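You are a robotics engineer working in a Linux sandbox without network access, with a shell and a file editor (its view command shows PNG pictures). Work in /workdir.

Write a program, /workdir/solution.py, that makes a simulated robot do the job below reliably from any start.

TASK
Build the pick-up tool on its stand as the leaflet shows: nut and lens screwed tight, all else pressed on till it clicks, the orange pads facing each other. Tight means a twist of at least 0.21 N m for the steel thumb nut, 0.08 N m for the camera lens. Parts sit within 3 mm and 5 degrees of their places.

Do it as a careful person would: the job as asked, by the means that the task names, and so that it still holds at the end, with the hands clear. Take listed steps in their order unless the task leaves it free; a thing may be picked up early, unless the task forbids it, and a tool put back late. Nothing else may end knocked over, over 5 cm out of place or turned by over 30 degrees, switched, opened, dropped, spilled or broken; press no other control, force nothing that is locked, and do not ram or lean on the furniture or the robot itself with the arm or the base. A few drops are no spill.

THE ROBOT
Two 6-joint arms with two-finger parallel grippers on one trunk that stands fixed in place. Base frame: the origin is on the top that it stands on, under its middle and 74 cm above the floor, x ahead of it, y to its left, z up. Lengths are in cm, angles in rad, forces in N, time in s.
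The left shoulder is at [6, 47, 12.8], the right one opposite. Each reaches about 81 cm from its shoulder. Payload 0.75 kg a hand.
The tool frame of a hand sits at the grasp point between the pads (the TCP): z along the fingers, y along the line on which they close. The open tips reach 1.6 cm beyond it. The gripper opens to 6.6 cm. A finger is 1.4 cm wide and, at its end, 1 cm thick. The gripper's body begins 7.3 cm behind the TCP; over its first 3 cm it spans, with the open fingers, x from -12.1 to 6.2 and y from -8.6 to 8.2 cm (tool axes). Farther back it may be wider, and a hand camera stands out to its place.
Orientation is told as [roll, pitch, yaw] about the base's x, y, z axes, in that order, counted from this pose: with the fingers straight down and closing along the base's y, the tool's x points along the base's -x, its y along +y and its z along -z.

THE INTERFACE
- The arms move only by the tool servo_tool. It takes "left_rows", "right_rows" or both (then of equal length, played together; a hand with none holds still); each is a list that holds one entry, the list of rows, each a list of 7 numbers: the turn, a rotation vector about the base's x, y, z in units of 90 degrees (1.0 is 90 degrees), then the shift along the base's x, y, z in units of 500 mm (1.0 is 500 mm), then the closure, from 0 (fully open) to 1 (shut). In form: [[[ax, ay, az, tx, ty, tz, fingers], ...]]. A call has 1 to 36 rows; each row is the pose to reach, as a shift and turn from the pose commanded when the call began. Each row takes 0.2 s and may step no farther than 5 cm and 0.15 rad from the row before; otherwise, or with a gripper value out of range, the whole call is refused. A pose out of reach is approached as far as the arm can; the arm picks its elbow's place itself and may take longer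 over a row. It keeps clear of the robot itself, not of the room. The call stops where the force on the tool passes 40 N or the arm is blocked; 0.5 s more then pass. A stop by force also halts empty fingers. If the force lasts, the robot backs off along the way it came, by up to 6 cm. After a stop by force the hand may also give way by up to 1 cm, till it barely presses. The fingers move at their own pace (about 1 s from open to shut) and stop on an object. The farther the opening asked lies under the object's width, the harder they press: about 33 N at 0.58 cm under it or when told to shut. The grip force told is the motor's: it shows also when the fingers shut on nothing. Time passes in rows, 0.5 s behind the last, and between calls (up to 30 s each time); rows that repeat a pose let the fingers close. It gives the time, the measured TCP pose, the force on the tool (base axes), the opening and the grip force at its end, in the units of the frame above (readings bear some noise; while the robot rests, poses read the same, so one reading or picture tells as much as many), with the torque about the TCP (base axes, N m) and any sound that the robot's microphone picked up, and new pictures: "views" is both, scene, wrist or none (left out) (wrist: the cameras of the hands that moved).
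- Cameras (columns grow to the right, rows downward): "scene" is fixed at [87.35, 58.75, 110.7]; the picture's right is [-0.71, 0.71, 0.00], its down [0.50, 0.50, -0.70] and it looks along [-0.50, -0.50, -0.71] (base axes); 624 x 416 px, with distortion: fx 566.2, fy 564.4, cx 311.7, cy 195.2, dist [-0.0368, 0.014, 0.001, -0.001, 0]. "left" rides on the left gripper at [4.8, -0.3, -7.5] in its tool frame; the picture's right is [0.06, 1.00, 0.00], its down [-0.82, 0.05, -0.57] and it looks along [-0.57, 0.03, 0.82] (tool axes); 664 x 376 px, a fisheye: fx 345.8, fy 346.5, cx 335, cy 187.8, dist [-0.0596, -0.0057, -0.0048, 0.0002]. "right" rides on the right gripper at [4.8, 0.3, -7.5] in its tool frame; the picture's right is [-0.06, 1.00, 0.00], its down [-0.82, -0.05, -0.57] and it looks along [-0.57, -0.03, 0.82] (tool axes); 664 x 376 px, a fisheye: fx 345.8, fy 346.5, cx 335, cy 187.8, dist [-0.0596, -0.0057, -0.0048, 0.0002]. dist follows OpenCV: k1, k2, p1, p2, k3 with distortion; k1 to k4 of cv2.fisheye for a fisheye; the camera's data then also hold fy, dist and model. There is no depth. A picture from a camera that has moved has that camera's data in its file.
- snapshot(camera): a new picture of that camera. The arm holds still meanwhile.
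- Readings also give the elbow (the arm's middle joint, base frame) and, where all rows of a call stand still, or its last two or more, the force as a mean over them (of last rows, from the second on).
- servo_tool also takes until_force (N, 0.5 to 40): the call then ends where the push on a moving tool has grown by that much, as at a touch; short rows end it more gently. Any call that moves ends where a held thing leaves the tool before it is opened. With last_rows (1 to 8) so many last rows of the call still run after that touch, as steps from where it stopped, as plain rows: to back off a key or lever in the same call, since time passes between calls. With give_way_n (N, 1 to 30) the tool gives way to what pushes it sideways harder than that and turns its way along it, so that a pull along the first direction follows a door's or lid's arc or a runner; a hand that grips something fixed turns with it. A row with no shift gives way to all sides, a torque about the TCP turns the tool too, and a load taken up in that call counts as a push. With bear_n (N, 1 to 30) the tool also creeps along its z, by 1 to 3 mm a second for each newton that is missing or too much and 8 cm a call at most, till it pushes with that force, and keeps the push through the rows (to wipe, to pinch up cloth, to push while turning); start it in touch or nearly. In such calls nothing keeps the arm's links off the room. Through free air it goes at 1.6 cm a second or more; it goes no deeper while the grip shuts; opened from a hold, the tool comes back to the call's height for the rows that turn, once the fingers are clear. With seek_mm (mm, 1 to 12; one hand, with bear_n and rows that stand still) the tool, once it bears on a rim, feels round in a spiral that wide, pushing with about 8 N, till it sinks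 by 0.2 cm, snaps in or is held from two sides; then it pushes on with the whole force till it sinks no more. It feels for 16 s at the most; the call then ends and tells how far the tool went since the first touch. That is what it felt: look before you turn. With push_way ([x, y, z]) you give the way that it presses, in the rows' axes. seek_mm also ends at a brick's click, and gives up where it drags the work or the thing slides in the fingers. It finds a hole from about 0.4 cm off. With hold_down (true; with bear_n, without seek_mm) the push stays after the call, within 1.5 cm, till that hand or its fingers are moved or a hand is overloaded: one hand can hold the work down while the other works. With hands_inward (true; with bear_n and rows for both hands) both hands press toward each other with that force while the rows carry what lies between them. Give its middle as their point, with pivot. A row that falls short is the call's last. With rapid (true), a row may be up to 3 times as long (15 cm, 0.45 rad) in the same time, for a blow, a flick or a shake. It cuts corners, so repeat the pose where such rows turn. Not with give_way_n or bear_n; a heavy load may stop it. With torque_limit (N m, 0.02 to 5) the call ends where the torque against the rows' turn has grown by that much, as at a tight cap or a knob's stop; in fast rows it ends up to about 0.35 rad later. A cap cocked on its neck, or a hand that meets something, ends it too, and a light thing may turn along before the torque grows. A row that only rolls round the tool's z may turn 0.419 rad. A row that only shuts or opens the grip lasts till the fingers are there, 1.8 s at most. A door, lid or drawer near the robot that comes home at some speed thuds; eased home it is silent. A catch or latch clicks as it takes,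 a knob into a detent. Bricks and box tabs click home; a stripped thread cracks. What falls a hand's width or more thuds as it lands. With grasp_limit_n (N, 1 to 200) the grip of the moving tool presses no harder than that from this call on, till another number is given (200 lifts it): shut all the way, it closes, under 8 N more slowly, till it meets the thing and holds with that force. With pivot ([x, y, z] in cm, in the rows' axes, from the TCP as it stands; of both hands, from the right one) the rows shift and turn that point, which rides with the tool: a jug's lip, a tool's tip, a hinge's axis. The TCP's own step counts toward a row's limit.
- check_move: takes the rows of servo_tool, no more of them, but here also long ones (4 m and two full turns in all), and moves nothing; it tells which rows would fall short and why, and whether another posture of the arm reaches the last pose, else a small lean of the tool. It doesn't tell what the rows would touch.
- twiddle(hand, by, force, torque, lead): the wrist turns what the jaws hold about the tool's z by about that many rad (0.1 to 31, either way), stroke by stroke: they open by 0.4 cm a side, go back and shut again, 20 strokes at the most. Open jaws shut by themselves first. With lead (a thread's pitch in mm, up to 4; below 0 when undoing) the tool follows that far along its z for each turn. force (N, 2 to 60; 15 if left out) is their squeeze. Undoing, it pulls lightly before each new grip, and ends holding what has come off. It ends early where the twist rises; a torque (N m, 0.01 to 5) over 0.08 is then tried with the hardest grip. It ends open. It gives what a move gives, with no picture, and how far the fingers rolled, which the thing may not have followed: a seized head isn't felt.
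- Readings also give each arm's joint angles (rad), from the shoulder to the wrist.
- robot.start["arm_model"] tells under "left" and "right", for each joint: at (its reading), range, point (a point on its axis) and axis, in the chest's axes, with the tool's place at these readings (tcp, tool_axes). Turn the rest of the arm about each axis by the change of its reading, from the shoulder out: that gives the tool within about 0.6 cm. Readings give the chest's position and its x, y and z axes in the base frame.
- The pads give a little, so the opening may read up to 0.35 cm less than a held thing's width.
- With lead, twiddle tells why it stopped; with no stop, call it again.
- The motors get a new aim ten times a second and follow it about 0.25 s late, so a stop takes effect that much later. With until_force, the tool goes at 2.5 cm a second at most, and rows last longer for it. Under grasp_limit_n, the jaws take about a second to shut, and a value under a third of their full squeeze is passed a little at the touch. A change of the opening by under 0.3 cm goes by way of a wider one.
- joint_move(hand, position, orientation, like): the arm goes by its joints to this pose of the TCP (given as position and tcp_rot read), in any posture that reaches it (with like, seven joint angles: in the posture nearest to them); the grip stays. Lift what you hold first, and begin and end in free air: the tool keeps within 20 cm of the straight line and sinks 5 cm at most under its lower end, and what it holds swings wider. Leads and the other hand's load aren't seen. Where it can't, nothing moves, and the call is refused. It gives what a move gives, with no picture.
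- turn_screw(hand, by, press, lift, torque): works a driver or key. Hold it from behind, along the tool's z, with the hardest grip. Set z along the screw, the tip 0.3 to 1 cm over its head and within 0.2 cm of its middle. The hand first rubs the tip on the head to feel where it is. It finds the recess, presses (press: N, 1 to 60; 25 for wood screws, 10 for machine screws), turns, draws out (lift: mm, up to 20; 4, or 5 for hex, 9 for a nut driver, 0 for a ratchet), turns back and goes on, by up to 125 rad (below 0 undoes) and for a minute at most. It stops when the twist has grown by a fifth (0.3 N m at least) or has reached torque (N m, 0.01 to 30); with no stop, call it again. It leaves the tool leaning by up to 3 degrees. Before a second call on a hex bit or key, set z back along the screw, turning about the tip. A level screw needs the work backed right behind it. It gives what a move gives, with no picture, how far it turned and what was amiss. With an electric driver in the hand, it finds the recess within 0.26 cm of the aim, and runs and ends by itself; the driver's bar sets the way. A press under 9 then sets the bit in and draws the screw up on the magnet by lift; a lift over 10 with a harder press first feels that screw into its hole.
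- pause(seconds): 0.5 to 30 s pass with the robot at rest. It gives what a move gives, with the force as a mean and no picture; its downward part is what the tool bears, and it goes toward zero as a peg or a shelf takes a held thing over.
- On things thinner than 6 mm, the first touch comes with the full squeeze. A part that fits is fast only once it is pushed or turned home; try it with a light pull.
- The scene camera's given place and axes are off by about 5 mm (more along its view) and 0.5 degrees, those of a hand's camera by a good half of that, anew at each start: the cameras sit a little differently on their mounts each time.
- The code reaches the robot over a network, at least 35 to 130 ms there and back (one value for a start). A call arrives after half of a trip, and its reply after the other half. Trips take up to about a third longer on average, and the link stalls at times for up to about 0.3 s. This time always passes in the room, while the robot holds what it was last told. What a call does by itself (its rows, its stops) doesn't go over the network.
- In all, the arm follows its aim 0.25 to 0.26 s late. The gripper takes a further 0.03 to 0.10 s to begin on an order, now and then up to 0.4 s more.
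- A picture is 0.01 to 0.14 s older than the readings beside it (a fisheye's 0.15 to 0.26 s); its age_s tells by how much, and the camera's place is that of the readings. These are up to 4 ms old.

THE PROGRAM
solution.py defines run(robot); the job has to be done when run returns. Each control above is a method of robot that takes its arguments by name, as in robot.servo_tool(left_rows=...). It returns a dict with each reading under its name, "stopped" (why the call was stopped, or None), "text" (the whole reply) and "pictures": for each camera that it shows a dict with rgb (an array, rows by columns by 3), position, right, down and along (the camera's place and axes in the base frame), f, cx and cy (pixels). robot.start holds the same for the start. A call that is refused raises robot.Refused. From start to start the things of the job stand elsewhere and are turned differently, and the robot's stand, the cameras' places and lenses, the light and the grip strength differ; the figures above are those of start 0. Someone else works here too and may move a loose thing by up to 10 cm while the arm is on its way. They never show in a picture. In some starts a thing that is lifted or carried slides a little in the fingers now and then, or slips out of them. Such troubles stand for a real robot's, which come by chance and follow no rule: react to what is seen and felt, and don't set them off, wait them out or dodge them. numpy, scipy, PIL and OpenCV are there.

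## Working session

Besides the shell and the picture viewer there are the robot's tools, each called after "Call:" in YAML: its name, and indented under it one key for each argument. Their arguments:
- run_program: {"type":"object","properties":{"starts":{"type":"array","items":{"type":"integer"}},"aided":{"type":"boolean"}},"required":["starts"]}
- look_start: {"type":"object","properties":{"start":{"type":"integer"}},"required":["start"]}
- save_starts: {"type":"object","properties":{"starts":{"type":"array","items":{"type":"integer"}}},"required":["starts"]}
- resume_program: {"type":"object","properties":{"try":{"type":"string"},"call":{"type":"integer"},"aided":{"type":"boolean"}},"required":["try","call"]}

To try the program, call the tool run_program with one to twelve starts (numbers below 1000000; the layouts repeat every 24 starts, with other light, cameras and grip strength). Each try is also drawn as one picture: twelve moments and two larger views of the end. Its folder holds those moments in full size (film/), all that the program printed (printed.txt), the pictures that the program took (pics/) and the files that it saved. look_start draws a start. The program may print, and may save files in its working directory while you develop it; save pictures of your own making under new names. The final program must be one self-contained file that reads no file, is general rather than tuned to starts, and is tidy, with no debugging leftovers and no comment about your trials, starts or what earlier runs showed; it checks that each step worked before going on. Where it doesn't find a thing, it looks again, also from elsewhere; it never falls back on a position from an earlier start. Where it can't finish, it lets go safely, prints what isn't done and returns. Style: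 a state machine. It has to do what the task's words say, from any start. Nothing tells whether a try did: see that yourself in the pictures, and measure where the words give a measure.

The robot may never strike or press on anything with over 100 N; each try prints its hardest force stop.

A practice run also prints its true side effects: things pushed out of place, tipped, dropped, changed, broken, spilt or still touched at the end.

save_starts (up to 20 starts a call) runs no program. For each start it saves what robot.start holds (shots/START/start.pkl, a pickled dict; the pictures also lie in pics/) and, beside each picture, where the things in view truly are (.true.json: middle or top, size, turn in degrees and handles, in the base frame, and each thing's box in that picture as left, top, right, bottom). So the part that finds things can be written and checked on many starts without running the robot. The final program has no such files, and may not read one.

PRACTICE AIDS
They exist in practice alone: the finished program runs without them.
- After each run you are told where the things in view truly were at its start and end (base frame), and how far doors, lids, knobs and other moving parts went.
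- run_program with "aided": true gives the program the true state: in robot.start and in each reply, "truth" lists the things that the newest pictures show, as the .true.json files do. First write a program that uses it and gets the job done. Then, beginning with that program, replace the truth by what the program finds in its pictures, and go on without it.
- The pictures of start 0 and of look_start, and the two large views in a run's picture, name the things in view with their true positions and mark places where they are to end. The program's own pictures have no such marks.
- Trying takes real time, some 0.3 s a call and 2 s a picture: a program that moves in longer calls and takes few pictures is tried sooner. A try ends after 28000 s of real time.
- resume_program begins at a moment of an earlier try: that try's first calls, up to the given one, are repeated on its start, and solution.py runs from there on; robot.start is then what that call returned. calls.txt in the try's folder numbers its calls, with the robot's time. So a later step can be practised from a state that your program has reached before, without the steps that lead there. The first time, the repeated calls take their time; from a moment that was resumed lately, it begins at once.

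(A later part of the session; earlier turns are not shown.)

```bash
cd /workdir && cat src/h_plan.py src/g_find.py
```

```text
# ----------------------------------------------------------------------------------------
# Room for the hand, reach, routes and the choice of grips
# ----------------------------------------------------------------------------------------

TIP = 1.5
JOINT_LOW = np.array([-2.95, -1.75, 0.25, -2.9, 0.2, -2.9])
JOINT_HIGH = np.array([2.95, 1.18, 2.86, 2.9, 2.14, 2.9])
ROUND = np.arange(24) * 15 * DEG
HALVES, QUARTERS = ROUND[::12], ROUND[::6]

# How a part is gripped (height of the fingertips on it, yaws of the hand), the turns that leave it looking
# the same, and how far above its seat it first meets its counterpart.
Handling = namedtuple("Handling", "tips yaws turns entry")
HANDLING = {
    "plate": Handling(1.05, ROUND, [0.0], 3.7),
    "nut": Handling(0.6, ROUND, ROUND, 1.25),
    "blue coupling": Handling(0.9, ROUND, ROUND, 0.9),
    "red coupling": Handling(0.9, ROUND, ROUND, 0.9),
    "vacuum block": Handling(1.0, HALVES, HALVES, 0.6),
    "gripper body": Handling(1.8, HALVES, HALVES, 0.6),
    "camera": Handling(2.2, QUARTERS, QUARTERS, 0.6),
    "lens": Handling(0.85, ROUND, ROUND, 0.55),
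    "cup": Handling(0.5, ROUND, ROUND, 0.7),
    "finger": Handling(2.2, HALVES, [0.0], 0.8),
    "ring light": Handling(0.25, ROUND, ROUND, 1.5),
    "diffuser": Handling(0.25, ROUND, ROUND, 0.7),
}
LYING_GRIPS = {"finger": 3.55, "blue coupling": 1.8, "red coupling": 1.8, "cup": 1.4, "gripper body": 3.2, "camera": 3.5}


def downward(x, y, z, yaw, lean=0.0):
    """A tool pose with the camera looking along the yaw; a positive lean swings the fingers back toward it."""
    return pose((x, y, z), turn(Z * yaw) @ turn(Y * lean) @ DOWN)


def raised(p, height):
    return flat(0, 0, height) @ p


def above(tool, height):
    """The hand lifted, and drawn back if it leans so that its camera would lose sight of what is below."""
    return pose(height * (Z - tool[:3, 2] * (1, 1, 0) * (tool[2, 0] < 0))) @ tool


def top_of(shape, at):
    return at[2, 3] - shape.lowest(-at[:3, :3])


def span(shape, grip):
    """Where the two pads of a hand meet a shape, along the line on which they close."""
    pad = apply(grip, [(x, 0, z) for x in np.linspace(-0.6, 0.6, 5) for z in np.linspace(-0.6, TIP - 0.05, 12)])
    eyes = apply(grip, [(0, -200, 0), (0, 200, 0)])
    return [side * 200 * (1 - shape.cast(eye, pad - eye)[0].min()) for side, eye in zip((-1, 1), eyes)]


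def grips(part, lean):
    """The hand's poses, in the part's frame, that take it as it stands or lies; each with the width held."""
    how, axis = HANDLING[part.kind], part.at[:3, 2]
    yaws = how.yaws + yaw_of(part.at) if abs(axis[2]) > 0.9 else HALVES + np.arctan2(axis[1], axis[0])
    height = how.tips + 0.7 if axis[2] > 0.9 else LYING_GRIPS.get(part.kind, how.tips + 0.7)
    floor = part.at[2, 3] + part.shape.lowest(part.at[:3, :3])
    for yaw in yaws:
        tool = downward(*apply(part.at, (0, 0, height)), yaw, lean) @ flat(0, 0, 0.7 - TIP)
        tool = raised(tool, max(0, floor + 0.15 - apply(tool, jaw_points(2))[:, 2].min()))
        low, high = span(part.shape, inverse(part.at) @ tool)
        if 0.5 < high - low < FULL_OPENING - 0.6:
            yield inverse(part.at) @ tool @ flat(0, (low + high) / 2), high - low


@cache
def jaw_points(opening):
    points = []
    for z in (TIP, 0.9, 0.0, -1.2, -2.4, -3.6, -4.8, -6.0):
        up = TIP - z
        thickness = max(1.0, 0.3 + 0.33 * up) if z > -3.6 else 3.4
        xs = np.linspace(min(-0.7, -0.1 - 0.17 * up), 0.9 + (0.24 if z > -3.6 else 0.32) * up, 4)
        points += [(x, side * (opening / 2 + y), z) for x in xs for y in np.linspace(0, thickness, 3) for side in (-1, 1)]
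    return np.array(points)


BODY_POINTS = np.array([(x, y, z) for z in (-7.3, -11.0) for x in np.linspace(-12.1, 6.2, 9) for y in (-3.0, 0.0, 3.0)]
                       + [(x, y, z) for z in (-7.3, -11.0) for x in (-3.0, 0.0, 3.0) for y in (-8.6, -6.0, 6.0, 8.6)]
                       + [(x, y, z) for z in (-15, -20) for x in (-3.5, 3.5) for y in (-3.5, 3.5)])


class Obstacles:
    """The things that a hand must keep off, and the surroundings that it should."""

    def __init__(self, things, surroundings):
        self.solids, self.surroundings = [thing.footprint() for thing in things], surroundings

    def room(self, points, stretch=1):
        """The least distance between the points and the things."""
        least = 9.0
        middle = (points.min(0) + points.max(0))[:2] / 2
        radius = np.linalg.norm(points[:, :2] - middle, axis=1).max()
        lowest = points[:, 2].min()
        for shape, at in self.solids:
            if np.hypot(*(at[:2, 3] - middle)) < radius + shape.radius + 4 and lowest < at[2, 3] + shape.high[2] + 4:
                least = min(least, shape.distance(apply(inverse(at), points), stretch).min())
        return least


def strain(arm, tool):
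    """A cost for the joints' nearness to their ends; infinite beyond them."""
    q = arm.joints(tool)
    margin = np.minimum(q - JOINT_LOW, JOINT_HIGH - q)
    if margin.min() < 0:
        return np.inf
    margin[2] = min(q[2] - JOINT_LOW[2], 5 * (JOINT_HIGH[2] - q[2]))
    return np.maximum(0, 1 - margin / (0.3, 0.1, 0.8, 0.3, 0.15, 0.8)) ** 2 @ (1, 1, 4, 1, 1, 1)


def hand_cost(arm, tool, opening, obstacles):
    """A cost for a pose of the hand among the obstacles; infinite where it cannot be."""
    cost = strain(arm, tool)
    body, jaws = apply(tool, BODY_POINTS), apply(tool, jaw_points(round(opening, 1)))
    if cost == np.inf or body[:, 2].min() < 0.3 or jaws[:, 2].min() < -0.1:
        return np.inf
    jaw_room, body_room = obstacles.room(jaws, 3), min(obstacles.room(body), body[:, 2].min())
    if jaw_room < 0.05 or body_room < 0.3:
        return np.inf
    body_room = min(body_room, obstacles.surroundings.room(body))
    return cost + 6 * max(0, 1 - jaw_room / 0.9) ** 2 + 8 * max(0, 1 - body_room / 4) ** 2


def within_reach(arm, tool):
    """The pose, drawn toward the shoulder if the arm would be stretched there."""
    wrist = tool[:3, 3] - tool[:3, 2] * HAND - arm.shoulder
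    allowed = np.sqrt(max(58.8 ** 2 - wrist[2] ** 2, 1.0))
    return flat(*wrist[:2] * min(0, allowed / np.hypot(*wrist[:2]) - 1)) @ tool


def routes(arm, goal, obstacles):
    """Paths of joint readings that take the hand and what it holds over the things to a pose, the best first."""
    points = np.vstack([jaw_points(round(arm.opening, 1))[::5], BODY_POINTS])
    if arm.held:
        points = np.vstack([points, apply(arm.held.at, arm.held.shape.hull)])

    def clearance(q):
        placed = apply(arm.tool_at(q), points)
        return min(obstacles.room(placed), obstacles.surroundings.room(placed), placed[:, 2].min())

    ends = [arm.tool, goal]
    at_ends = [clearance(arm.joints(end)) for end in ends]

    def want(q):
        """How much nearer to the things a pose is than it should be, so far from the route's ends."""
        away = [np.linalg.norm((arm.tool_at(q) - end)[:2, 3]) for end in ends]
        return min(2.5, *(np.array(at_ends) + 0.4 * np.array(away))) - clearance(q)

    narrow = []
    for detour in (None, (26, 20), (24, 36)):
        for height in (0, 10, 14, 18, 22, 27):
            stops = [raised(end, max(0, height - end[2, 3])) for end in ends]
            if detour:
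                middle = arm.tool_at((arm.q + arm.joints(goal)) / 2)
                stops.insert(1, pose((detour[0], detour[1] * arm.sign, max(height, 10)), middle[:3, :3]))
            stops = [within_reach(arm, stop) for stop in stops]
            across = arm.paced(arm.joints(stops[0]), [arm.joints(stop) for stop in stops[1:]], 0.8)
            path = arm.line(stops[0], 3.0) + across + arm.line(goal, 3.0, stops[-1])
            wanting = max(want(q) for q in path)
            if wanting < 0.2:
                yield path
            elif wanting < 2 and min(map(clearance, path)) > min(0.5, *at_ends) - 0.1:
                narrow.append((wanting + 0.2 * len(narrow), path))
    yield from (path for _, path in sorted(narrow, key=lambda entry: entry[0]))
# ----------------------------------------------------------------------------------------
# Finding things: painting the models and comparing them with a picture
# ----------------------------------------------------------------------------------------


def tint(rgb):
    """Colours as their difference from the bench's, with hue counting for more than brightness."""
    def parts(c):
        total = c.sum(-1, keepdims=True) + 30
        return np.concatenate([0.4 * np.log(total), c @ np.array([[3, -1.5], [0, 3], [-3, -1.5]], c.dtype) / total], -1)
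    difference = (parts(rgb) - parts(TABLE_COLOUR)).astype(np.float32)
    return difference / np.sqrt(1 + (difference ** 2).sum(-1, keepdims=True) / 0.8)


FACE_TINTS = tint(FACE_COLOURS)
HINT, SURE = 0.92, 1.1


def paint(shape, at, camera, rays):
    """How far off each of the camera's rays meets the shape, and the tint that it has there."""
    seen_at = inverse(camera) @ at
    reach, piece, face = shape.cast(inverse(seen_at)[:3, 3], rays.reshape(-1, 3) @ seen_at[:3, :3])
    tints = FACE_TINTS[shape.material[piece], 1 * (np.abs(at[2, face]) > 0.7)]
    return reach.reshape(rays.shape[:-1]), tints.reshape(rays.shape)


def symmetry(kind):
    """In how many turns about its axis a thing looks the same."""
    return len(HANDLING[kind].turns) if kind in HANDLING else 1 + (kind == "rest")


@cache
def resting_poses(kind):
    """The ways in which a thing can lie on the bench, turned every way that looks different; upright first."""
    shape, turns = SHAPES[kind], symmetry(kind)
    middle = shape.middle
    lying = [np.eye(3)] + [turn(X * np.pi)] * (kind in HANDLING)
    for k in (0, 1)[:(kind in HANDLING) + (kind in HANDLING and turns <= 2)]:
        points = np.vstack([np.c_[a[:, k], b[:, 2]] for a in (shape.lows, shape.highs) for b in (shape.lows, shape.highs)])
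        hull = cv2.approxPolyDP(cv2.convexHull((points - middle[[k, 2]]).astype(np.float32)), 0.04, True)[:, 0]
        for a, b in zip(hull, np.roll(hull, 1, 0)):
            along = unit(b - a)
            down = np.zeros(3)
            down[[k, 2]] = unit(a - along * (a @ along))
            steady = min(-a @ along, b @ along) > 0.08 * (a @ down[[k, 2]])
            if steady and abs(down[2]) < 0.9 and (turns == 1 or down[k] > 0):
                lying.append(Rotation.align_vectors([-Z], [down])[0].as_matrix())
    poses = []
    for rotation in lying:
        centre = rotation @ middle
        base = pose((-centre[0], -centre[1], -shape.lowest(rotation)), rotation)
        poses.append([flat(0, 0, 0, yaw) @ base for yaw in ROUND[:24 // turns if abs(rotation[2, 2]) > 0.9 else 24]])
    return poses


def overlap(shape, at, other, there):
    """Whether two things would stand in each other's place."""
    return any(a.distance(apply(inverse(p) @ q, [b.middle]))[0] < 0.3 * b.girth
               for a, p, b, q in ((shape, at, other, there), (other, there, shape, at)))


class Scan:
    """A view, and what of it the things that are known account for."""

    SIDE = 20

    def __init__(self, view, camera, surroundings):
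        self.view, self.camera, self.surroundings = view, camera, surroundings
        self.tints = tint(view.image)
        self.backdrop = np.zeros_like(self.tints)
        self.depth = np.full(view.clear.shape, np.inf)
        self.known, self.blurred = [], {}

    def explain(self, shape, at):
        lens = self.view.lens
        points = apply(inverse(self.camera) @ at, shape.hull)
        pixels = lens.project(points[unit(points)[:, 2] > 0.3])
        if len(pixels):
            low, high = np.maximum(pixels.min(0) - 3, 0).astype(int), np.maximum(pixels.max(0) + 3, 0).astype(int)
            window = np.s_[low[1]:high[1], low[0]:high[0]]
            reach, tints = paint(shape, at, self.camera, lens.grid_rays[window])
            self.backdrop[window] = np.where((reach < self.depth[window])[..., None], tints, self.backdrop[window])
            self.depth[window] = np.minimum(self.depth[window], reach)
        self.known.append((shape, at))
        self.blurred = {}

    def layers(self, pitch):
        """The picture and the backdrop, as blurred as samples so many pixels apart need them."""
        level = round(2 * np.log2(max(pitch, 1)))
        if level not in self.blurred:
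            clear = self.view.clear[..., None].astype(np.float32)
            blur = 0.7 * 2 ** (level / 2)
            self.blurred[level] = [cv2.GaussianBlur(layer * clear, (0, 0), width) for layer, width in
                                   ((self.tints, np.sqrt(blur ** 2 - 0.4)), (self.backdrop, np.hypot(blur, 0.6)))]
        return self.blurred[level]

    def blobs(self):
        """Pixels where something stands out from the backdrop on all sides, each with its rough radius."""
        energy = np.clip(np.linalg.norm(np.subtract(*self.layers(1)), axis=2) / 0.3 - 0.3, 0, 1)
        layers = np.dstack([energy, self.view.clear.astype(np.float32)])
        for level in range(1, 6):
            layers = cv2.pyrDown(layers)
            smooth = cv2.GaussianBlur(layers, (0, 0), 2.2, borderType=cv2.BORDER_CONSTANT)
            energy = (smooth[..., 0] + 0.02) / (smooth[..., 1] + 0.05)
            xx, xy, yy = (cv2.Sobel(energy, -1, 2 - k, k) / 4 for k in range(3))
            response = (-(xx + yy) / 2 - np.hypot((xx - yy) / 2, xy)) * (smooth[..., 1] > 0.5)
            for row, column in np.argwhere((response >= cv2.dilate(response, np.ones((5, 5)))) & (response > 0.015)):
                yield np.array([column, row]) * 2.0 ** level, 3.3 * 2 ** level

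    def place(self, pixel, height):
        """Where a thing stands whose middle, so high above its foot, is seen at a pixel."""
        eye, ray = self.camera[:3, 3], self.camera[:3, :3] @ self.view.lens.rays(pixel)
        spot = eye + ray * (height - eye[2]) / min(ray[2], -1e-3)
        floor = max([0] + [40 - shape.cast(apply(inverse(at), (*spot[:2], 40)), -at[2:3, :3])[0][0] for shape, at in self.known
                           if shape.high[2] < 9])
        return np.r_[(eye + ray * (floor + height - eye[2]) / min(ray[2], -1e-3))[:2], floor]

    def match(self, shape, poses, reach=0):
        """Of some poses about one spot, slid over the picture: the best likeness (1 at most), its pose, the slide."""
        lens, back = self.view.lens, inverse(self.camera)
        pixels = lens.project(np.vstack([apply(back @ at, shape.corners) for at in poses]))
        middle, size = (pixels.max(0) + pixels.min(0)) / 2, np.ptp(pixels, axis=0)
        pitch = max(np.sqrt(size.prod()) / self.SIDE, 0.7)
        counts = np.minimum(size / pitch / 2 + 4, 40).astype(int)
        wide = middle + pitch * np.dstack(np.meshgrid(*(np.arange(-n - reach, n + reach + 1) for n in counts)))
        grid = wide[reach:len(wide) - reach, reach:wide.shape[1] - reach]
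        seen, backdrop = (sample(layer, wide) for layer in self.layers(pitch))
        clear = sample(self.view.clear, wide, cv2.INTER_NEAREST).astype(np.float32)[..., None]
        rays, excess = lens.rays(grid), (seen - backdrop) * clear
        hidden = sample(np.minimum(self.depth, 1e3).astype(np.float32), grid, cv2.INTER_NEAREST)

        def dot(a, b):
            return np.einsum("ijk,ijk->ij", a, b)[..., None]

        picture = np.dstack([excess, backdrop * clear, dot(excess, backdrop), dot(backdrop, backdrop) * clear, dot(excess, excess), clear,
                             clear * np.clip(2 - dot(excess, excess) / 0.04, 0, 1)])
        picture = sliding_window_view(picture.transpose(2, 0, 1).copy(), grid.shape[:2], (1, 2)).reshape(11, -1, grid[..., 0].size)
        best = (0.0, poses[0], np.zeros(2))
        for at in poses:
            depth, tints = paint(shape, at, self.camera, rays)
            solid = (depth < hidden + 0.5).astype(np.float32)
            cover = cv2.GaussianBlur(solid, (0, 0), 0.8).ravel()
            colour = cv2.GaussianBlur(tints * solid[..., None], (0, 0), 0.8).reshape(-1, 3).T
            around = cv2.dilate(solid, cv2.getStructuringElement(cv2.MORPH_ELLIPSE, (7, 7))).ravel()
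            agreement = sum(picture[k] @ colour[k] for k in range(3)) - picture[6] @ cover
            expected = (picture[9] @ (colour ** 2).sum(0) + picture[7] @ cover ** 2
                        - 2 * sum(picture[3 + k] @ (colour[k] * cover) for k in range(3)))
            shown = picture[9] @ around / (around.sum() + 1e-6)
            border = around * (cover < 0.02)
            clean = picture[10] @ border / (picture[9] @ border + 0.05 * border.sum() + 1e-6)
            likeness = (2 * agreement / (expected + picture[8] @ around + 1e-3)
                        * np.clip(2.5 * shown - 0.9, 0, 1) * np.minimum(0.5 + 0.7 * clean, 1))
            k = likeness.argmax()
            if likeness[k] > best[0]:
                best = (likeness[k], at, (np.array(divmod(k, 2 * reach + 1)[::-1]) - reach) * pitch)
        return best

    def settle(self, shape, poses, pixel, reach):
        """The best likeness, and its pose, of a thing that rests in one of these ways near a pixel."""
        spot = self.place(pixel, apply(poses[0], shape.middle)[2])
        likeness, at, slide = self.match(shape, [pose(spot) @ p for p in poses], reach)
        return likeness, pose(-spot) @ at, pixel + slide

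    def candidates(self, kinds, upright=True):
        """Likeness, kind and pose for all that the blobs might be, the likeliest first."""
        found = []
        for pixel, radius in self.blobs():
            ray = self.camera[:3, :3] @ self.view.lens.rays(pixel)
            inland = self.surroundings.room(self.place(pixel, 1.5)[None])
            for kind in (kind for kind in kinds if ray[2] < -0.55 and inland > -SHAPES[kind].radius):
                shape = SHAPES[kind]
                size = shape.girth * self.view.lens.focal[0] * -ray[2] / max(self.camera[2, 3] - shape.middle[2], 3)
                for poses in resting_poses(kind)[:1 if upright else None] if 0.5 < size / radius < 1.7 else ():
                    likeness, at, centre = self.settle(shape, poses[::3], pixel, 5)
                    for step in (15 * DEG, 5 * DEG)[:1 + (len(poses) > 1)]:
                        if likeness > 0.45:
                            turns = [flat(0, 0, 0, k * step) @ at for k in (0, -1, 1)[:len(poses)]]
                            likeness, at, centre = self.settle(shape, turns, centre, 2)
                    if likeness > 0.55:
                        found.append((likeness, kind, pose(self.place(centre, apply(at, shape.middle)[2])) @ at))
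        return sorted(found, key=lambda entry: -entry[0])

    def weigh(self, shape, at, doubt):
        """How well a thing near this pose accounts for the picture's colours and edges, and its refined pose."""
        hiders = [(other, inverse(self.camera) @ there) for other, there in self.known
                  if np.linalg.norm((there - at)[:2, 3]) < other.radius + shape.radius + 6]
        best = (0.0, at)
        for search in (0, 12):
            fit = Fit(self.view, shape, inverse(self.camera) @ best[1], doubt, search, hiders, at[2, 3] < 2.5)
            refined = self.camera @ fit.seen_at
            best = max(best, (self.match(shape, [refined])[0] + 0.5 * fit.support, refined), key=lambda entry: entry[0])
            if not 0.9 < best[0] < 1.2 or shape.girth < 2:
                break
        return best

    def sightings(self, kinds, upright=True, least=SURE):
        """Merit, kind and pose of the things that the picture shows, the clearest first."""
        weighed = []
        for likeness, kind, at in self.candidates(kinds, upright):
            shape = SHAPES[kind]
            if likeness > least - 0.38 and not any(merit > likeness + 0.35 and overlap(shape, at, SHAPES[other], there)
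                                           for merit, other, there in weighed):
                middle = pose(apply(at, shape.middle))
                for angle in {"finger": QUARTERS, "plate": HALVES, "stand": HALVES}.get(kind, [0]):
                    turned = middle @ flat(0, 0, 0, angle) @ inverse(middle) @ at
                    merit, refined = self.weigh(shape, turned, resting_doubt(turned, 1.5, 8, 0.5, 0.6))
                    weighed.append((merit, kind, refined))
        kept = []
        for merit, kind, at in sorted(weighed, key=lambda entry: -entry[0]):
            if merit > least and not any(overlap(SHAPES[kind], at, SHAPES[other], there) for _, other, there in kept):
                kept.append((merit, kind, at))
        return kept
```

```bash
cd /workdir && cat src/i_world.py src/j_job.py
```

```text
# ----------------------------------------------------------------------------------------
# What stands where
# ----------------------------------------------------------------------------------------

STOCK = {kind: 1 for kind in [*HANDLING, "stand", "rest"]} | {"cup": 2, "finger": 2}
Shot = namedtuple("Shot", "arm q view")


class Surroundings:
    """Where the bench should show and does not, something is taken to rise from it like a leaning board."""

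    CELLS = np.dstack(np.meshgrid(np.arange(-40.0, 90), np.arange(-80.0, 80), 0.0))
    SLOPE, TOP = 1.8, 28.0

    def __init__(self, shots=(), things=()):
        seen, bench = np.zeros((2, *self.CELLS.shape[:2]), bool)
        for arm, q, view in shots:
            pixels = arm.lens.project(apply(inverse(arm.tool_at(q) @ arm.mount), self.CELLS))
            plain = np.linalg.norm(tint(cv2.GaussianBlur(view.image, (0, 0), 1.5)) * (0.35, 1, 1), axis=2) < 0.13
            plain = sample(plain * view.clear, pixels, cv2.INTER_NEAREST)
            bench |= cv2.morphologyEx(plain, cv2.MORPH_OPEN, np.ones((3, 3))) > 0
            seen |= cv2.erode(sample(view.clear, pixels, cv2.INTER_NEAREST), np.ones((5, 5))) > 0
        for shape, at in (thing.footprint() for thing in things):
            bench |= shape.distance(apply(inverse(at), self.CELLS.reshape(-1, 3))).reshape(bench.shape) < 1.2
        nearest = tuple(distance_transform_edt(~(seen | bench), return_distances=False, return_indices=True))
        risen = cv2.morphologyEx((seen & ~bench)[nearest].astype(np.uint8), cv2.MORPH_OPEN, np.ones((7, 7)))
        outside, inside = (np.minimum(cv2.distanceTransform(part, cv2.DIST_L2, 5), 99) for part in (1 - risen, risen))
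        self.inland, self.bench = outside - inside, bench

    def room(self, points):
        inland = sample(self.inland, points[:, :2] - self.CELLS[0, 0, :2])
        return np.maximum(inland + points[:, 2] / self.SLOPE, points[:, 2] - self.TOP).min()


class World:
    def __init__(self, robot):
        self.robot, self.belief = robot, Belief()
        self.arms = [Arm(robot, side, self.belief) for side in ("left", "right")]
        self.fixtures = [Thing("pole", flat(0, 0))] + [Thing("arm base", flat(*arm.shoulder[:2])) for arm in self.arms]
        self.things, self.surroundings = [], Surroundings()

    def all_of(self, kind):
        return [thing for thing in self.things if thing.kind == kind]

    def missing(self):
        return [kind for kind, count in STOCK.items() if len(self.all_of(kind)) < count]

    def add(self, kind, at, doubt):
        thing = Thing(kind, at)
        self.things.append(thing)
        self.belief.reset(thing, doubt)
        return thing

    def drop(self, thing):
        self.things.remove(thing)
        self.belief.forget(thing)

    def discover(self, arm, view):
        """Notes each upright thing that a view shows, as one seen before or as a new one."""
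        scan = Scan(view, arm.tool @ arm.mount, self.surroundings)
        sightings = scan.sightings(STOCK)
        for merit, kind, at in sorted(sightings, key=lambda s: (not self.all_of(s[1]), STOCK[s[1]], -s[0])):
            seen_at = inverse(scan.camera) @ at
            fits = [(*self.compare(arm, thing, seen_at), thing) for thing in self.all_of(kind)]
            surprise, start, thing = min(fits, key=lambda entry: entry[0], default=(np.inf, seen_at, None))
            if surprise > 20:
                at, start = arm.tool @ arm.mount @ seen_at, seen_at
                eye = (arm.tool @ arm.mount)[:3, 3]
                foot = eye + (at[:3, 3] - eye) * eye[2] / (eye[2] - at[2, 3])
                thing = self.add(kind, flat(*foot[:2], 0, yaw_of(at)), spread([0.1, 0.1, 20], [4, 4, 0.02 + 0.4 * (kind == "finger")]))
            guess, jacobians = arm.sight(thing)
            fit = Fit(view, thing.shape, guess, self.belief.doubt(jacobians) + model_doubt(thing.shape, guess), on_table=True, start=start)
            thing.evidence += merit - 1.05
            if fit.support > GOOD_FIT - 0.1:
                take_in(arm, thing, fit)

    def compare(self, arm, thing, seen_at):
        """How surprising it would be that a sighting is of this thing, and the sighting turned as the thing is."""
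        guess, jacobians = arm.sight(thing)
        angle = yaw_of(inverse(seen_at) @ guess)
        seen_at = seen_at @ flat(0, 0, 0, angle - wrap(angle, 2 * np.pi / symmetry(thing.kind)))
        miss = twist_between(guess, seen_at)
        ray = inverse(guess)[:3, 3]
        doubt = self.belief.doubt(jacobians) + spread(12, 0.15) + block_diag(np.zeros((3, 3)), np.outer(ray, ray) * 0.03 ** 2)
        return miss @ np.linalg.solve(doubt, miss), seen_at

    def prune(self):
        """Keeps the things that were seen well, and of each kind no more than there are."""
        kept = []
        for thing in sorted(self.things, key=lambda thing: -thing.evidence):
            if (thing.evidence < 0.25 or sum(other.kind == thing.kind for other in kept) >= STOCK[thing.kind]
                    or any(overlap(thing.shape, thing.at, other.shape, other.at) for other in kept + self.fixtures)):
                self.drop(thing)
            else:
                kept.append(thing)

    def scan(self, shot, but=None):
        """A scan of a picture in which the known things are accounted for."""
        arm, q, view = shot
        scan = Scan(view, arm.tool_at(q) @ arm.mount, self.surroundings)
        for thing in self.things:
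            if thing is not but and thing.holder in (None, arm):
                scan.explain(thing.shape, arm.tool_at(q) @ thing.at if thing.holder else thing.at)
        return scan

    def obstacles(self, but=None, more=()):
        standing = [thing for thing in self.things if thing.holder is None and thing is not but]
        return Obstacles([*self.fixtures, *standing, *more], self.surroundings)

    def vacant(self, kind, at):
        """Whether a thing of this kind is missing, and no other stands in this place."""
        return kind in self.missing() and not any(overlap(SHAPES[kind], at, other.shape, other.at)
                                                  for other in self.things + self.fixtures if other.holder is None)

    def sightings(self, shots, least):
        """What the pictures show of the missing things, however they lie; the clearest first."""
        found = [sighting for shot in shots for sighting in self.scan(shot).sightings(self.missing(), False, least)]
        return sorted(found, key=lambda sighting: -sighting[0])

    def observe(self, arm, loose=()):
        """Takes a picture and refines the belief on the things near by."""
        view = arm.look()
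        seen = [(thing, arm.sight(thing)[0]) for thing in self.things if thing.holder in (None, arm)]
        seen = [(thing, np.linalg.norm(at[:3, 3])) for thing, at in seen
                if in_view(view, thing.shape, at) > (0.05 if thing.holder or thing.kind == "plate" else 0.3)]
        for thing, distance in sorted(seen, key=lambda s: (s[0].holder is None, -s[0].shape.radius)):
            if distance < 36:
                near = [other for other, _ in seen if other.holder or not thing.holder and gap(other, thing) < 6]
                thing.support = track(arm, view, thing, near, looseness(thing) if thing.holder or thing in loose else None)
        return Shot(arm, arm.q, view)

    def merit(self, shot, thing):
        """How well a picture bears out that a thing stands where it is believed to."""
        return self.scan(shot, thing).weigh(thing.shape, thing.at, resting_doubt(thing.at, 0.5, 1, 0.08, 0.08))[0]
# ----------------------------------------------------------------------------------------
# The job, as a state machine
# ----------------------------------------------------------------------------------------

Step = namedtuple("Step", "kind base place")
STEPS = [
    Step("plate", "stand", flat(0, 0, STAND_TOP)),
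    Step("nut", "stand", flat(0, 0, STAND_TOP + 2.4)),
    Step("blue coupling", "plate", flat(0.8, -3.8, 0.8)),
    Step("red coupling", "plate", flat(-2.6, -3.8, 0.8)),
    Step("vacuum block", "plate", flat(6.2, 3.3, 0.8)),
    Step("gripper body", "plate", flat(6.2, -1.8, 0.8)),
    Step("camera", "plate", flat(-6.6, 0, 0.8)),
    Step("lens", "camera", flat(0, 0, 4.45)),
    Step("cup", "vacuum block", flat(-1.6, 0, 5.45)),
    Step("cup", "vacuum block", flat(1.6, 0, 5.45)),
    Step("finger", "gripper body", flat(-1.6, 0, 4.05)),
    Step("finger", "gripper body", flat(1.6, 0, 4.05, np.pi)),
    Step("ring light", "lens", flat(0, 0, 2.05)),
    Step("diffuser", "ring light", flat(0, 0, 0.9)),
]

State = Enum("State", "SURVEY SEARCH CHOOSE PICK SET_DOWN INSERT TIGHTEN CHECK RECOVER FINISH END")


class Job:
    """Each state is a method that does its work and gives the next state; any trouble leads to RECOVER."""

    MOST_TROUBLES = 8

    def __init__(self, robot):
        self.cell = Cell(robot)
        self.done, self.plan, self.spots = [], None, []
        self.troubles, self.surveyed = 0, False

    def run(self, state=State.SURVEY):
        while state is not State.END:
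            try:
                state = getattr(self, state.name.lower())()
            except (Trouble, self.cell.robot.Refused) as trouble:
                print(f"Trouble: {trouble}")
                self.troubles += 1
                state = State.END if state is State.FINISH else State.FINISH if self.troubles > self.MOST_TROUBLES else State.RECOVER

    def survey(self):
        self.cell.survey()
        self.surveyed = True
        return State.SEARCH

    def search(self):
        self.cell.search(self.spots)
        self.spots = []
        needed = {kind for step in STEPS[len(self.done):] for kind in (step.kind, step.base)}
        lost = needed.intersection(self.cell.missing())
        if lost:
            print("Not found:", ", ".join(sorted(lost)))
            return State.FINISH
        return State.CHOOSE

    def choose(self):
        if len(self.done) == len(STEPS):
            return State.FINISH
        cell, step = self.cell, STEPS[len(self.done)]
        parts = [part for part in cell.all_of(step.kind) if part not in self.done]
        base = cell.all_of(step.base)[0]
        plans = (list(filter(None, (cell.plan_mounting(part, base, step.place) for part in parts)))
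                 or list(filter(None, map(cell.plan_moving, parts))))
        if not plans:
            print(f"No hand can get at the {step.kind}.")
            return State.FINISH
        self.plan = min(plans, key=lambda plan: plan.cost)
        return State.PICK

    def pick(self):
        self.spots = [self.plan.part.at[:3, 3]]
        self.cell.pick(self.plan, SURE - 0.05 - 0.04 * self.troubles)
        return State.INSERT if self.plan.seat.base else State.SET_DOWN

    def set_down(self):
        cell, arm, seat = self.cell, self.plan.arm, self.plan.seat
        cell.bring(arm, seat)
        cell.lower(arm, seat, -0.1)
        cell.let_go(arm, seat)
        cell.withdraw(arm, self.plan.part)
        cell.drop(self.plan.part)
        self.spots = [seat.at()[:3, 3]]
        self.troubles += 1
        return State.SEARCH

    def insert(self):
        cell, arm, part, seat = self.cell, self.plan.arm, self.plan.part, self.plan.seat
        rest = THREADS[part.kind].start if part.kind in THREADS else 0.0
        cell.bring(arm, seat)
        clicks = arm.clicks
        if not cell.enter(arm, seat, rest - 0.05):
            raise Trouble(f"the {part.kind} does not go in")
        if part.kind in THREADS:
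            cell.let_go(arm, seat, rest)
            return State.TIGHTEN
        if arm.clicks <= clicks and not cell.press(arm, seat) and part.kind != "plate":
            raise Trouble(f"the {part.kind} does not click")
        cell.let_go(arm, seat)
        return State.CHECK

    def tighten(self):
        self.cell.screw(self.plan.arm, self.plan.part, self.plan.seat)
        return State.CHECK

    def check(self):
        cell, arm, part, seat = self.cell, self.plan.arm, self.plan.part, self.plan.seat
        cell.withdraw(arm, part)
        cell.observe(arm, [part])
        self.done.append(part)
        self.troubles = 0
        return State.CHOOSE

    def recover(self):
        cell = self.cell
        for arm in cell.arms:
            if arm.held:
                arm.hold(3)
                arm.glide(raised(arm.tool, 3), 0.4)
                return State.INSERT if self.plan.seat.base else State.SET_DOWN
        return State.FINISH

    def finish(self):
        for arm in self.cell.arms:
            self.cell.park(arm)
        left = [step.kind for step in STEPS[len(self.done):]]
        print("Not mounted: " + ", ".join(left) if left else "The tool is built.")
        return State.END


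def run(robot):
    Job(robot).run()
```

```bash
cd /workdir && cat src/i_cell.py
```

```text
# ----------------------------------------------------------------------------------------
# The skills of the hands
# ----------------------------------------------------------------------------------------


class Seat(namedtuple("Seat", "base place")):
    """A pose on a thing, or on the bench if there is no base."""

    def at(self, height=0.0):
        return raised(self.base.at @ self.place if self.base else self.place, height)


Plan = namedtuple("Plan", "cost arm part grip width seat")

# How far above its seat a screwed part's thread starts, its pitch, the squeeze and the twist that end the
# running down, and the twists to try for in tightening.
Thread = namedtuple("Thread", "start pitch squeeze snug tight")
THREADS = {"nut": Thread(0.6, 0.1, 18, 0.08, (0.26, 0.24, 0.22)), "lens": Thread(0.3, 0.1, 12, 0.05, (0.11, 0.1, 0.09))}
LOOKOUTS = [(22, 10, 40), (18, 26, 40), (22, 34, -40), (18, 18, -140)]


class Cell(World):
    def travel(self, arm, goal):
        self.make_way(arm)
        self.go(arm, goal)

    def make_way(self, arm):
        for other in self.arms:
            if other is not arm:
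                self.park(other)

    def park(self, arm):
        goal = downward(28, 40 * arm.sign, 22, 0)
        if np.linalg.norm((arm.tool - goal)[:3, 3]) > 3:
            self.go(arm, goal)

    def go(self, arm, goal):
        path = next(filter(arm.can_follow, routes(arm, within_reach(arm, goal), self.obstacles())), None)
        if path is None:
            raise Trouble(f"the {arm.side} hand has no way there")
        if not arm.follow(path, holds=2):
            raise Trouble(f"the {arm.side} arm stopped on its way")
        if np.abs(arm.aim - arm.q).max() > 0.06:
            arm.sag = np.clip(arm.sag, -0.02, 0.02)
            arm.reset_aim()
            arm.glide(within_reach(arm, goal), 0.5, holds=2)

    def allowed(self, arm, tool):
        """Whether the robot's guard against meeting itself lets the arm come down to a pose."""
        self.make_way(arm)
        for via in ([], [downward(26, 20 * arm.sign, 22, 0)]):
            stops = [within_reach(arm, raised(end, max(0, 20 - end[2, 3]))) for end in (arm.tool, *via, tool)]
            path = arm.paced(arm.q, [arm.joints(stop) for stop in stops], 2) + arm.line(tool, 2, stops[-1])
            if arm.can_follow(path):
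                return True
        return False

    # Looking

    def lookouts(self, sweep):
        """Poses from which the hands' cameras see the whole bench; each sweep looks from elsewhere."""
        for arm in self.arms:
            for x, y, yaw in LOOKOUTS[::arm.sign]:
                yield arm, downward(x + 2 * sweep, (y - 4 * sweep) * arm.sign, 26 - 2 * sweep,
                                    (yaw + (0, -35, 25)[sweep]) * arm.sign * DEG, 22 * DEG)

    def survey(self):
        shots, sighted = [], set()
        for arm, goal in self.lookouts(0):
            self.travel(arm, goal)
            view = arm.look()
            if arm not in sighted and sight_fingers(arm, view):
                sighted.add(arm)
            self.discover(arm, view)
            shots.append(Shot(arm, arm.q, view))
        self.prune()
        self.surroundings = Surroundings(shots, self.things + self.fixtures[:1])
        self.follow_up(shots)
        self.surroundings = Surroundings(shots, self.things + self.fixtures[:1])

    def look_down(self, spot, distance, loose=()):
        """Takes a picture of a spot from above, with the hand that gets there most easily."""
        obstacles, choices = self.obstacles(), []
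        for arm in self.arms:
            for yaw in ROUND[::2]:
                for lean in (20, 8, -6):
                    tool = downward(0, 0, 0, yaw, lean * DEG)
                    tool[:3, 3] = spot - apply(tool, arm.mount[:3, 3] + distance * np.array([-0.34, 0, 0.94]))
                    cost = (hand_cost(arm, tool, FULL_OPENING, obstacles) + (20 - lean) / 15
                            + np.abs(arm.joints(tool) - arm.q).max() / 2)
                    choices.append((cost, arm, tool))
        for cost, arm, tool in sorted(choices, key=lambda choice: choice[0])[:12]:
            if cost < np.inf and self.allowed(arm, tool):
                arm.set_jaws(FULL_OPENING)
                self.travel(arm, tool)
                return [self.observe(arm, loose)]
        return []

    def follow_up(self, shots):
        """Takes a close look at whatever the pictures hint at of the missing things, and notes those that it finds."""
        tried = []
        for _, kind, at in self.sightings(shots, HINT):
            spot = apply(at, SHAPES[kind].middle)
            if len(tried) < 8 and self.vacant(kind, at) and sum(np.linalg.norm(spot - other) < 4 for other in tried) < 2:
                closeness = sum(np.linalg.norm(spot - other) < 4 for other in tried)
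                tried.append(spot)
                for _, kind, at in self.sightings(self.look_down(spot, 19 + SHAPES[kind].radius + 5 * closeness), SURE):
                    if self.vacant(kind, at):
                        self.add(kind, at, resting_doubt(at, 2, 6, 0.3, 0.3))

    def search(self, spots):
        """Looks for the missing things: about the spots first, then all over the bench."""
        for spot in spots:
            if self.missing():
                self.follow_up(self.look_down(spot, 32))
        for sweep in range(3):
            for arm, goal in self.lookouts(sweep):
                if self.missing() and self.allowed(arm, goal):
                    self.travel(arm, goal)
                    self.follow_up([self.observe(arm)])

    # Planning

    def plans(self, part, seats, leans, enough):
        """The ways to grip a part so that it can be put on one of the seats; leans are tried till one costs little."""
        around, plans, placing = self.obstacles(), [], {}
        for lean in leans:
            for grip, width in grips(part, lean * DEG):
                opening = min(width + 1.2, FULL_OPENING)
                for arm in self.arms:
                    picking = hand_cost(arm, part.at @ grip, opening, around) + min((lean / 12) ** 2, abs(lean) / 6)
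                    for seat in seats if picking < np.inf else ():
                        key = (arm, *np.round((seat.at() @ grip).ravel(), 2))
                        if key not in placing:
                            placing[key] = self.placing_cost(arm, part, grip, opening - 0.4, seat)
                        plans.append(Plan(picking + placing[key], arm, part, grip, width, seat))
            if any(plan.cost < enough for plan in plans):
                break
        return sorted((plan for plan in plans if plan.cost < np.inf), key=lambda plan: plan.cost)

    def placing_cost(self, arm, part, grip, opening, seat):
        tool = seat.at() @ grip
        cost = strain(arm, raised(tool, HANDLING[part.kind].entry + 1)) if tool[2, 2] < -0.3 else np.inf
        if cost == np.inf:
            return cost
        obstacles = self.obstacles(part, [Thing(part.kind, seat.at())])
        cost += hand_cost(arm, tool, opening, obstacles)
        if seat.base:
            points = [(x, y, STAND_TOP) for x in range(-9, 10, 3) for y in (-4, 0, 4)]
            pixels = arm.lens.project(apply(inverse(tool @ arm.mount) @ self.all_of("stand")[0].at, points))
            cost += 1.5 * (1 - np.mean((pixels > (60, 0)).all(1) & (pixels < (600, 230)).all(1)))
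        if seat.base and part.kind in THREADS:
            cost += sum(hand_cost(arm, tool @ flat(0, 0, 0, roll), opening, obstacles) for roll in (-0.9, 0.9)) / 4
        return cost

    def first_allowed(self, plans):
        verdicts = {}
        for plan in plans:
            for tool in (plan.part.at @ plan.grip, plan.seat.at() @ plan.grip):
                key = (plan.arm, *np.round(tool.ravel(), 2))
                if key not in verdicts and len(verdicts) < 60:
                    verdicts[key] = self.allowed(plan.arm, tool)
                if not verdicts.get(key):
                    break
            else:
                return plan
        return None

    def plan_mounting(self, part, base, place):
        if part.at[2, 2] < 0.95:
            return None
        seats = [Seat(base, place @ flat(0, 0, 0, angle)) for angle in HANDLING[part.kind].turns]
        for enough in (3, 0):
            plan = self.first_allowed(self.plans(part, seats, [0] if part.kind in THREADS else [0, -12, 12, -24, 24, -36], enough))
            if plan:
                return plan
        return None

    def plan_moving(self, part):
        """A way to put a part down on a free spot that both hands reach: more upright than it is, if that can be."""
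        obstacles, reach = self.obstacles(part), part.shape.radius + 1
        spots = [np.array([x, y, 0.2]) for x in range(16, 36, 3) for y in range(-24, 25, 3)]
        room = [min(obstacles.room(spot[None], 0.1), self.surroundings.room(spot[None]) - 4) - reach for spot in spots]
        spots = sorted(((abs(spot[1]) / 8 - min(free, 5), spot) for spot, free in zip(spots, room) if free > 0), key=lambda s: s[0])
        ways = [poses[0] for poses in resting_poses(part.kind)]
        better = sorted((way for way in ways if way[2, 2] > part.at[2, 2] + 0.5), key=lambda way: -way[2, 2])
        middle = apply(part.at, part.shape.middle)
        as_it_is = raised(pose(-middle * (1, 1, 0)) @ part.at, -part.at[2, 3] - part.shape.lowest(part.at[:3, :3]))
        for way, leans in [(way, (30, 24, 36, -54, -48, -60, 18, 12, 0, -12)) for way in better] + [(as_it_is, (0, 12, -12, 24, -24, 36))]:
            for first in (0, 4, 8):
                seats = [Seat(None, flat(*spot[:2], 0, yaw) @ way) for _, spot in spots[first:first + 4] for yaw in ROUND[::2]]
                plan = self.first_allowed(self.plans(part, seats, leans, 0))
                if plan:
                    return plan
        return None

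    # Picking and putting

    def pick(self, plan, least):
        arm, part = plan.arm, plan.part
        tool = part.at @ plan.grip
        clear = top_of(part.shape, part.at) - apply(tool, jaw_points(2))[:, 2].min()
        arm.set_jaws(FULL_OPENING)
        self.travel(arm, above(tool, clear + 4))
        if self.merit(self.observe(arm, [part]), part) < least:
            self.drop(part)
            raise Trouble(f"the {part.kind} is not where it was")
        arm.set_jaws(plan.width + 1.2)
        arm.glide(above(part.at @ plan.grip, clear + 0.7), 0.8, holds=2)
        self.observe(arm)
        arrived = arm.glide(part.at @ plan.grip, 0.25)
        if not arrived or np.linalg.norm((arm.tool - part.at @ plan.grip)[:3, 3]) > 0.55:
            raise Trouble(f"the hand did not get down to the {part.kind}")
        arm.grip(0, grasp_limit_n=200)
        if abs(arm.opening - plan.width + 0.1) > 0.45:
            raise Trouble(f"the grip on the {part.kind} failed")
        part.at = inverse(arm.tool) @ part.at
        part.at[1, 3] -= (part.at @ plan.grip)[1, 3]
        part.holder, part.base, arm.held, arm.width = arm, None, part, arm.opening
        carry = adjoint(inverse(part.at))
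        self.belief.reset(part, carry @ spread([0.7, 1.5, 1], [0.12, 0.05, 0.12]) @ carry.T)
        arm.glide(raised(arm.tool, 3), 0.8)

    def lower(self, arm, seat, height, step=0.12, holds=1):
        """Moves the held part to a height above its seat; gives the height that it gets to."""
        arm.glide(seat.at(height) @ inverse(arm.held.at), step, holds=holds)
        return ((arm.tool @ arm.held.at) - seat.at())[2, 3]

    def bring(self, arm, seat):
        """Takes the held part to just above where it meets its counterpart."""
        entry = HANDLING[arm.held.kind].entry if seat.base else 0.0
        self.travel(arm, seat.at(entry + 3) @ inverse(arm.held.at))
        self.observe(arm)
        self.lower(arm, seat, entry + 1.3, 0.5, 2)
        self.observe(arm)
        self.lower(arm, seat, entry + 0.35)

    def enter(self, arm, seat, stop):
        """Lowers the held part onto its counterpart, feeling for the opening if it lands on a rim; true if it is in."""
        entry, clicks = HANDLING[arm.held.kind].entry, arm.clicks
        for height in [*np.arange(entry - 0.8, stop + 0.8, -0.9), stop]:
            for attempt in range(2):
                rim = min(height + 0.6, entry - min(0.2, (entry - stop) / 3))
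                blocked = self.lower(arm, seat, height) > rim and arm.clicks <= clicks
                arm.free = False
                if not blocked:
                    break
                if attempt:
                    return False
                arm.hold(3, bear_n=8, seek_mm=4)
        return True

    def press(self, arm, seat, forces=(5, 10, 15, 20, 25)):
        """Pushes the held part down ever harder till it clicks; true if it did."""
        rest, clicks = arm.aim, arm.clicks
        for force in forces:
            if not arm.ramp(rest + arm.load(force, seat.at()[:3, 3]), 3) or arm.clicks > clicks:
                break
        arm.ramp(rest, 2)
        return arm.clicks > clicks

    def let_go(self, arm, seat, height=0.0):
        """Opens the jaws a little, leaving the held part at a height above its seat."""
        part = arm.held
        at = arm.tool @ part.at
        if seat.base:
            at = seat.at(height) @ flat(0, 0, 0, yaw_of(inverse(seat.at()) @ at) * (symmetry(part.kind) > 4))
        part.at, part.holder, part.base, arm.held = at, None, seat.base, None
        self.belief.reset(part, spread(1, 0.1))
        arm.grip(arm.opening + 1.1)
        arm.free = False

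    def withdraw(self, arm, part):
        clear = top_of(part.shape, part.at) - apply(arm.tool, jaw_points(2))[:, 2].min()
        arm.glide(above(arm.tool, clear + 1.5), 0.7, holds=2)

    # Screwing

    def stroke_range(self, arm, part):
        """Between which angles the wrist can roll round a part that stands between the open jaws."""
        obstacles = self.obstacles(part)
        for most in (3, 1, 0.3, np.inf):
            ends = []
            for step in (-0.1, 0.1):
                q = arm.q.copy()
                while hand_cost(arm, arm.tool_at(q + np.eye(6)[5] * step), arm.opening, obstacles) < most + strain(arm, arm.tool_at(q + np.eye(6)[5] * step)):
                    q[5] += step
                ends.append(q)
            if ends[1][5] - ends[0][5] > 1.2 and arm.can_follow(arm.paced(arm.q, ends)):
                return max(ends[0][5], -2.8), min(ends[1][5], 2.8)
        raise Trouble(f"the hand has no room to turn the {part.kind}")

    def stroke(self, arm, part, angle, rows, squeeze, twist):
        """Grips a part, turns it clockwise under a light push and lets go; gives the angle and whether it resisted."""
        opening, rest, start = arm.opening, arm.aim, arm.q[5]
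        arm.grip(0, grasp_limit_n=squeeze)
        arm.ramp(rest + arm.load(4, part.at[:3, 3]), 1, 0)
        arm.roll(angle, rows, 0, torque_limit=twist)
        resisted = "torque" in (arm.reply["stopped"] or "")
        angle = arm.q[5] - start
        arm.ramp(np.r_[rest[:5], arm.q[5]], 1, 0)
        arm.grip(opening)
        return angle, resisted

    def screw(self, arm, part, seat):
        """Turns a part that stands between the open jaws till it is tight."""
        thread, turned, firm = THREADS[part.kind], 0.0, False
        twists, length = list(thread.tight), 2 * np.pi * thread.start / thread.pitch
        low, high = self.stroke_range(arm, part)
        while turned < length + 20:
            arm.roll(low - arm.q[5])
            part.at = seat.at(max(0, thread.start * (1 - turned / length)))
            goal = downward(*part.at[:2, 3], part.at[2, 3] + HANDLING[part.kind].tips + TIP, yaw_of(arm.tool @ pose((0, 0, 0), DOWN)))
            arm.free = turned > 0
            if np.linalg.norm(twist_between(arm.tool, goal) * (4, 4, 0, 1, 1, 1)) > 0.15:
                arm.glide(goal, 0.06)
            if firm:
                angle, resisted = self.stroke(arm, part, 1.0, 25, 200, twists[0])
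                if resisted:
                    part.at = seat.at()
                    return
                twists, firm = twists[turned > length:] or twists, False
            else:
                angle, resisted = self.stroke(arm, part, high - low, 1, thread.squeeze, thread.snug)
                firm = resisted or turned + angle > length + 5
            turned += max(angle, 0.5)
        raise Trouble(f"the {part.kind} does not get tight")
```

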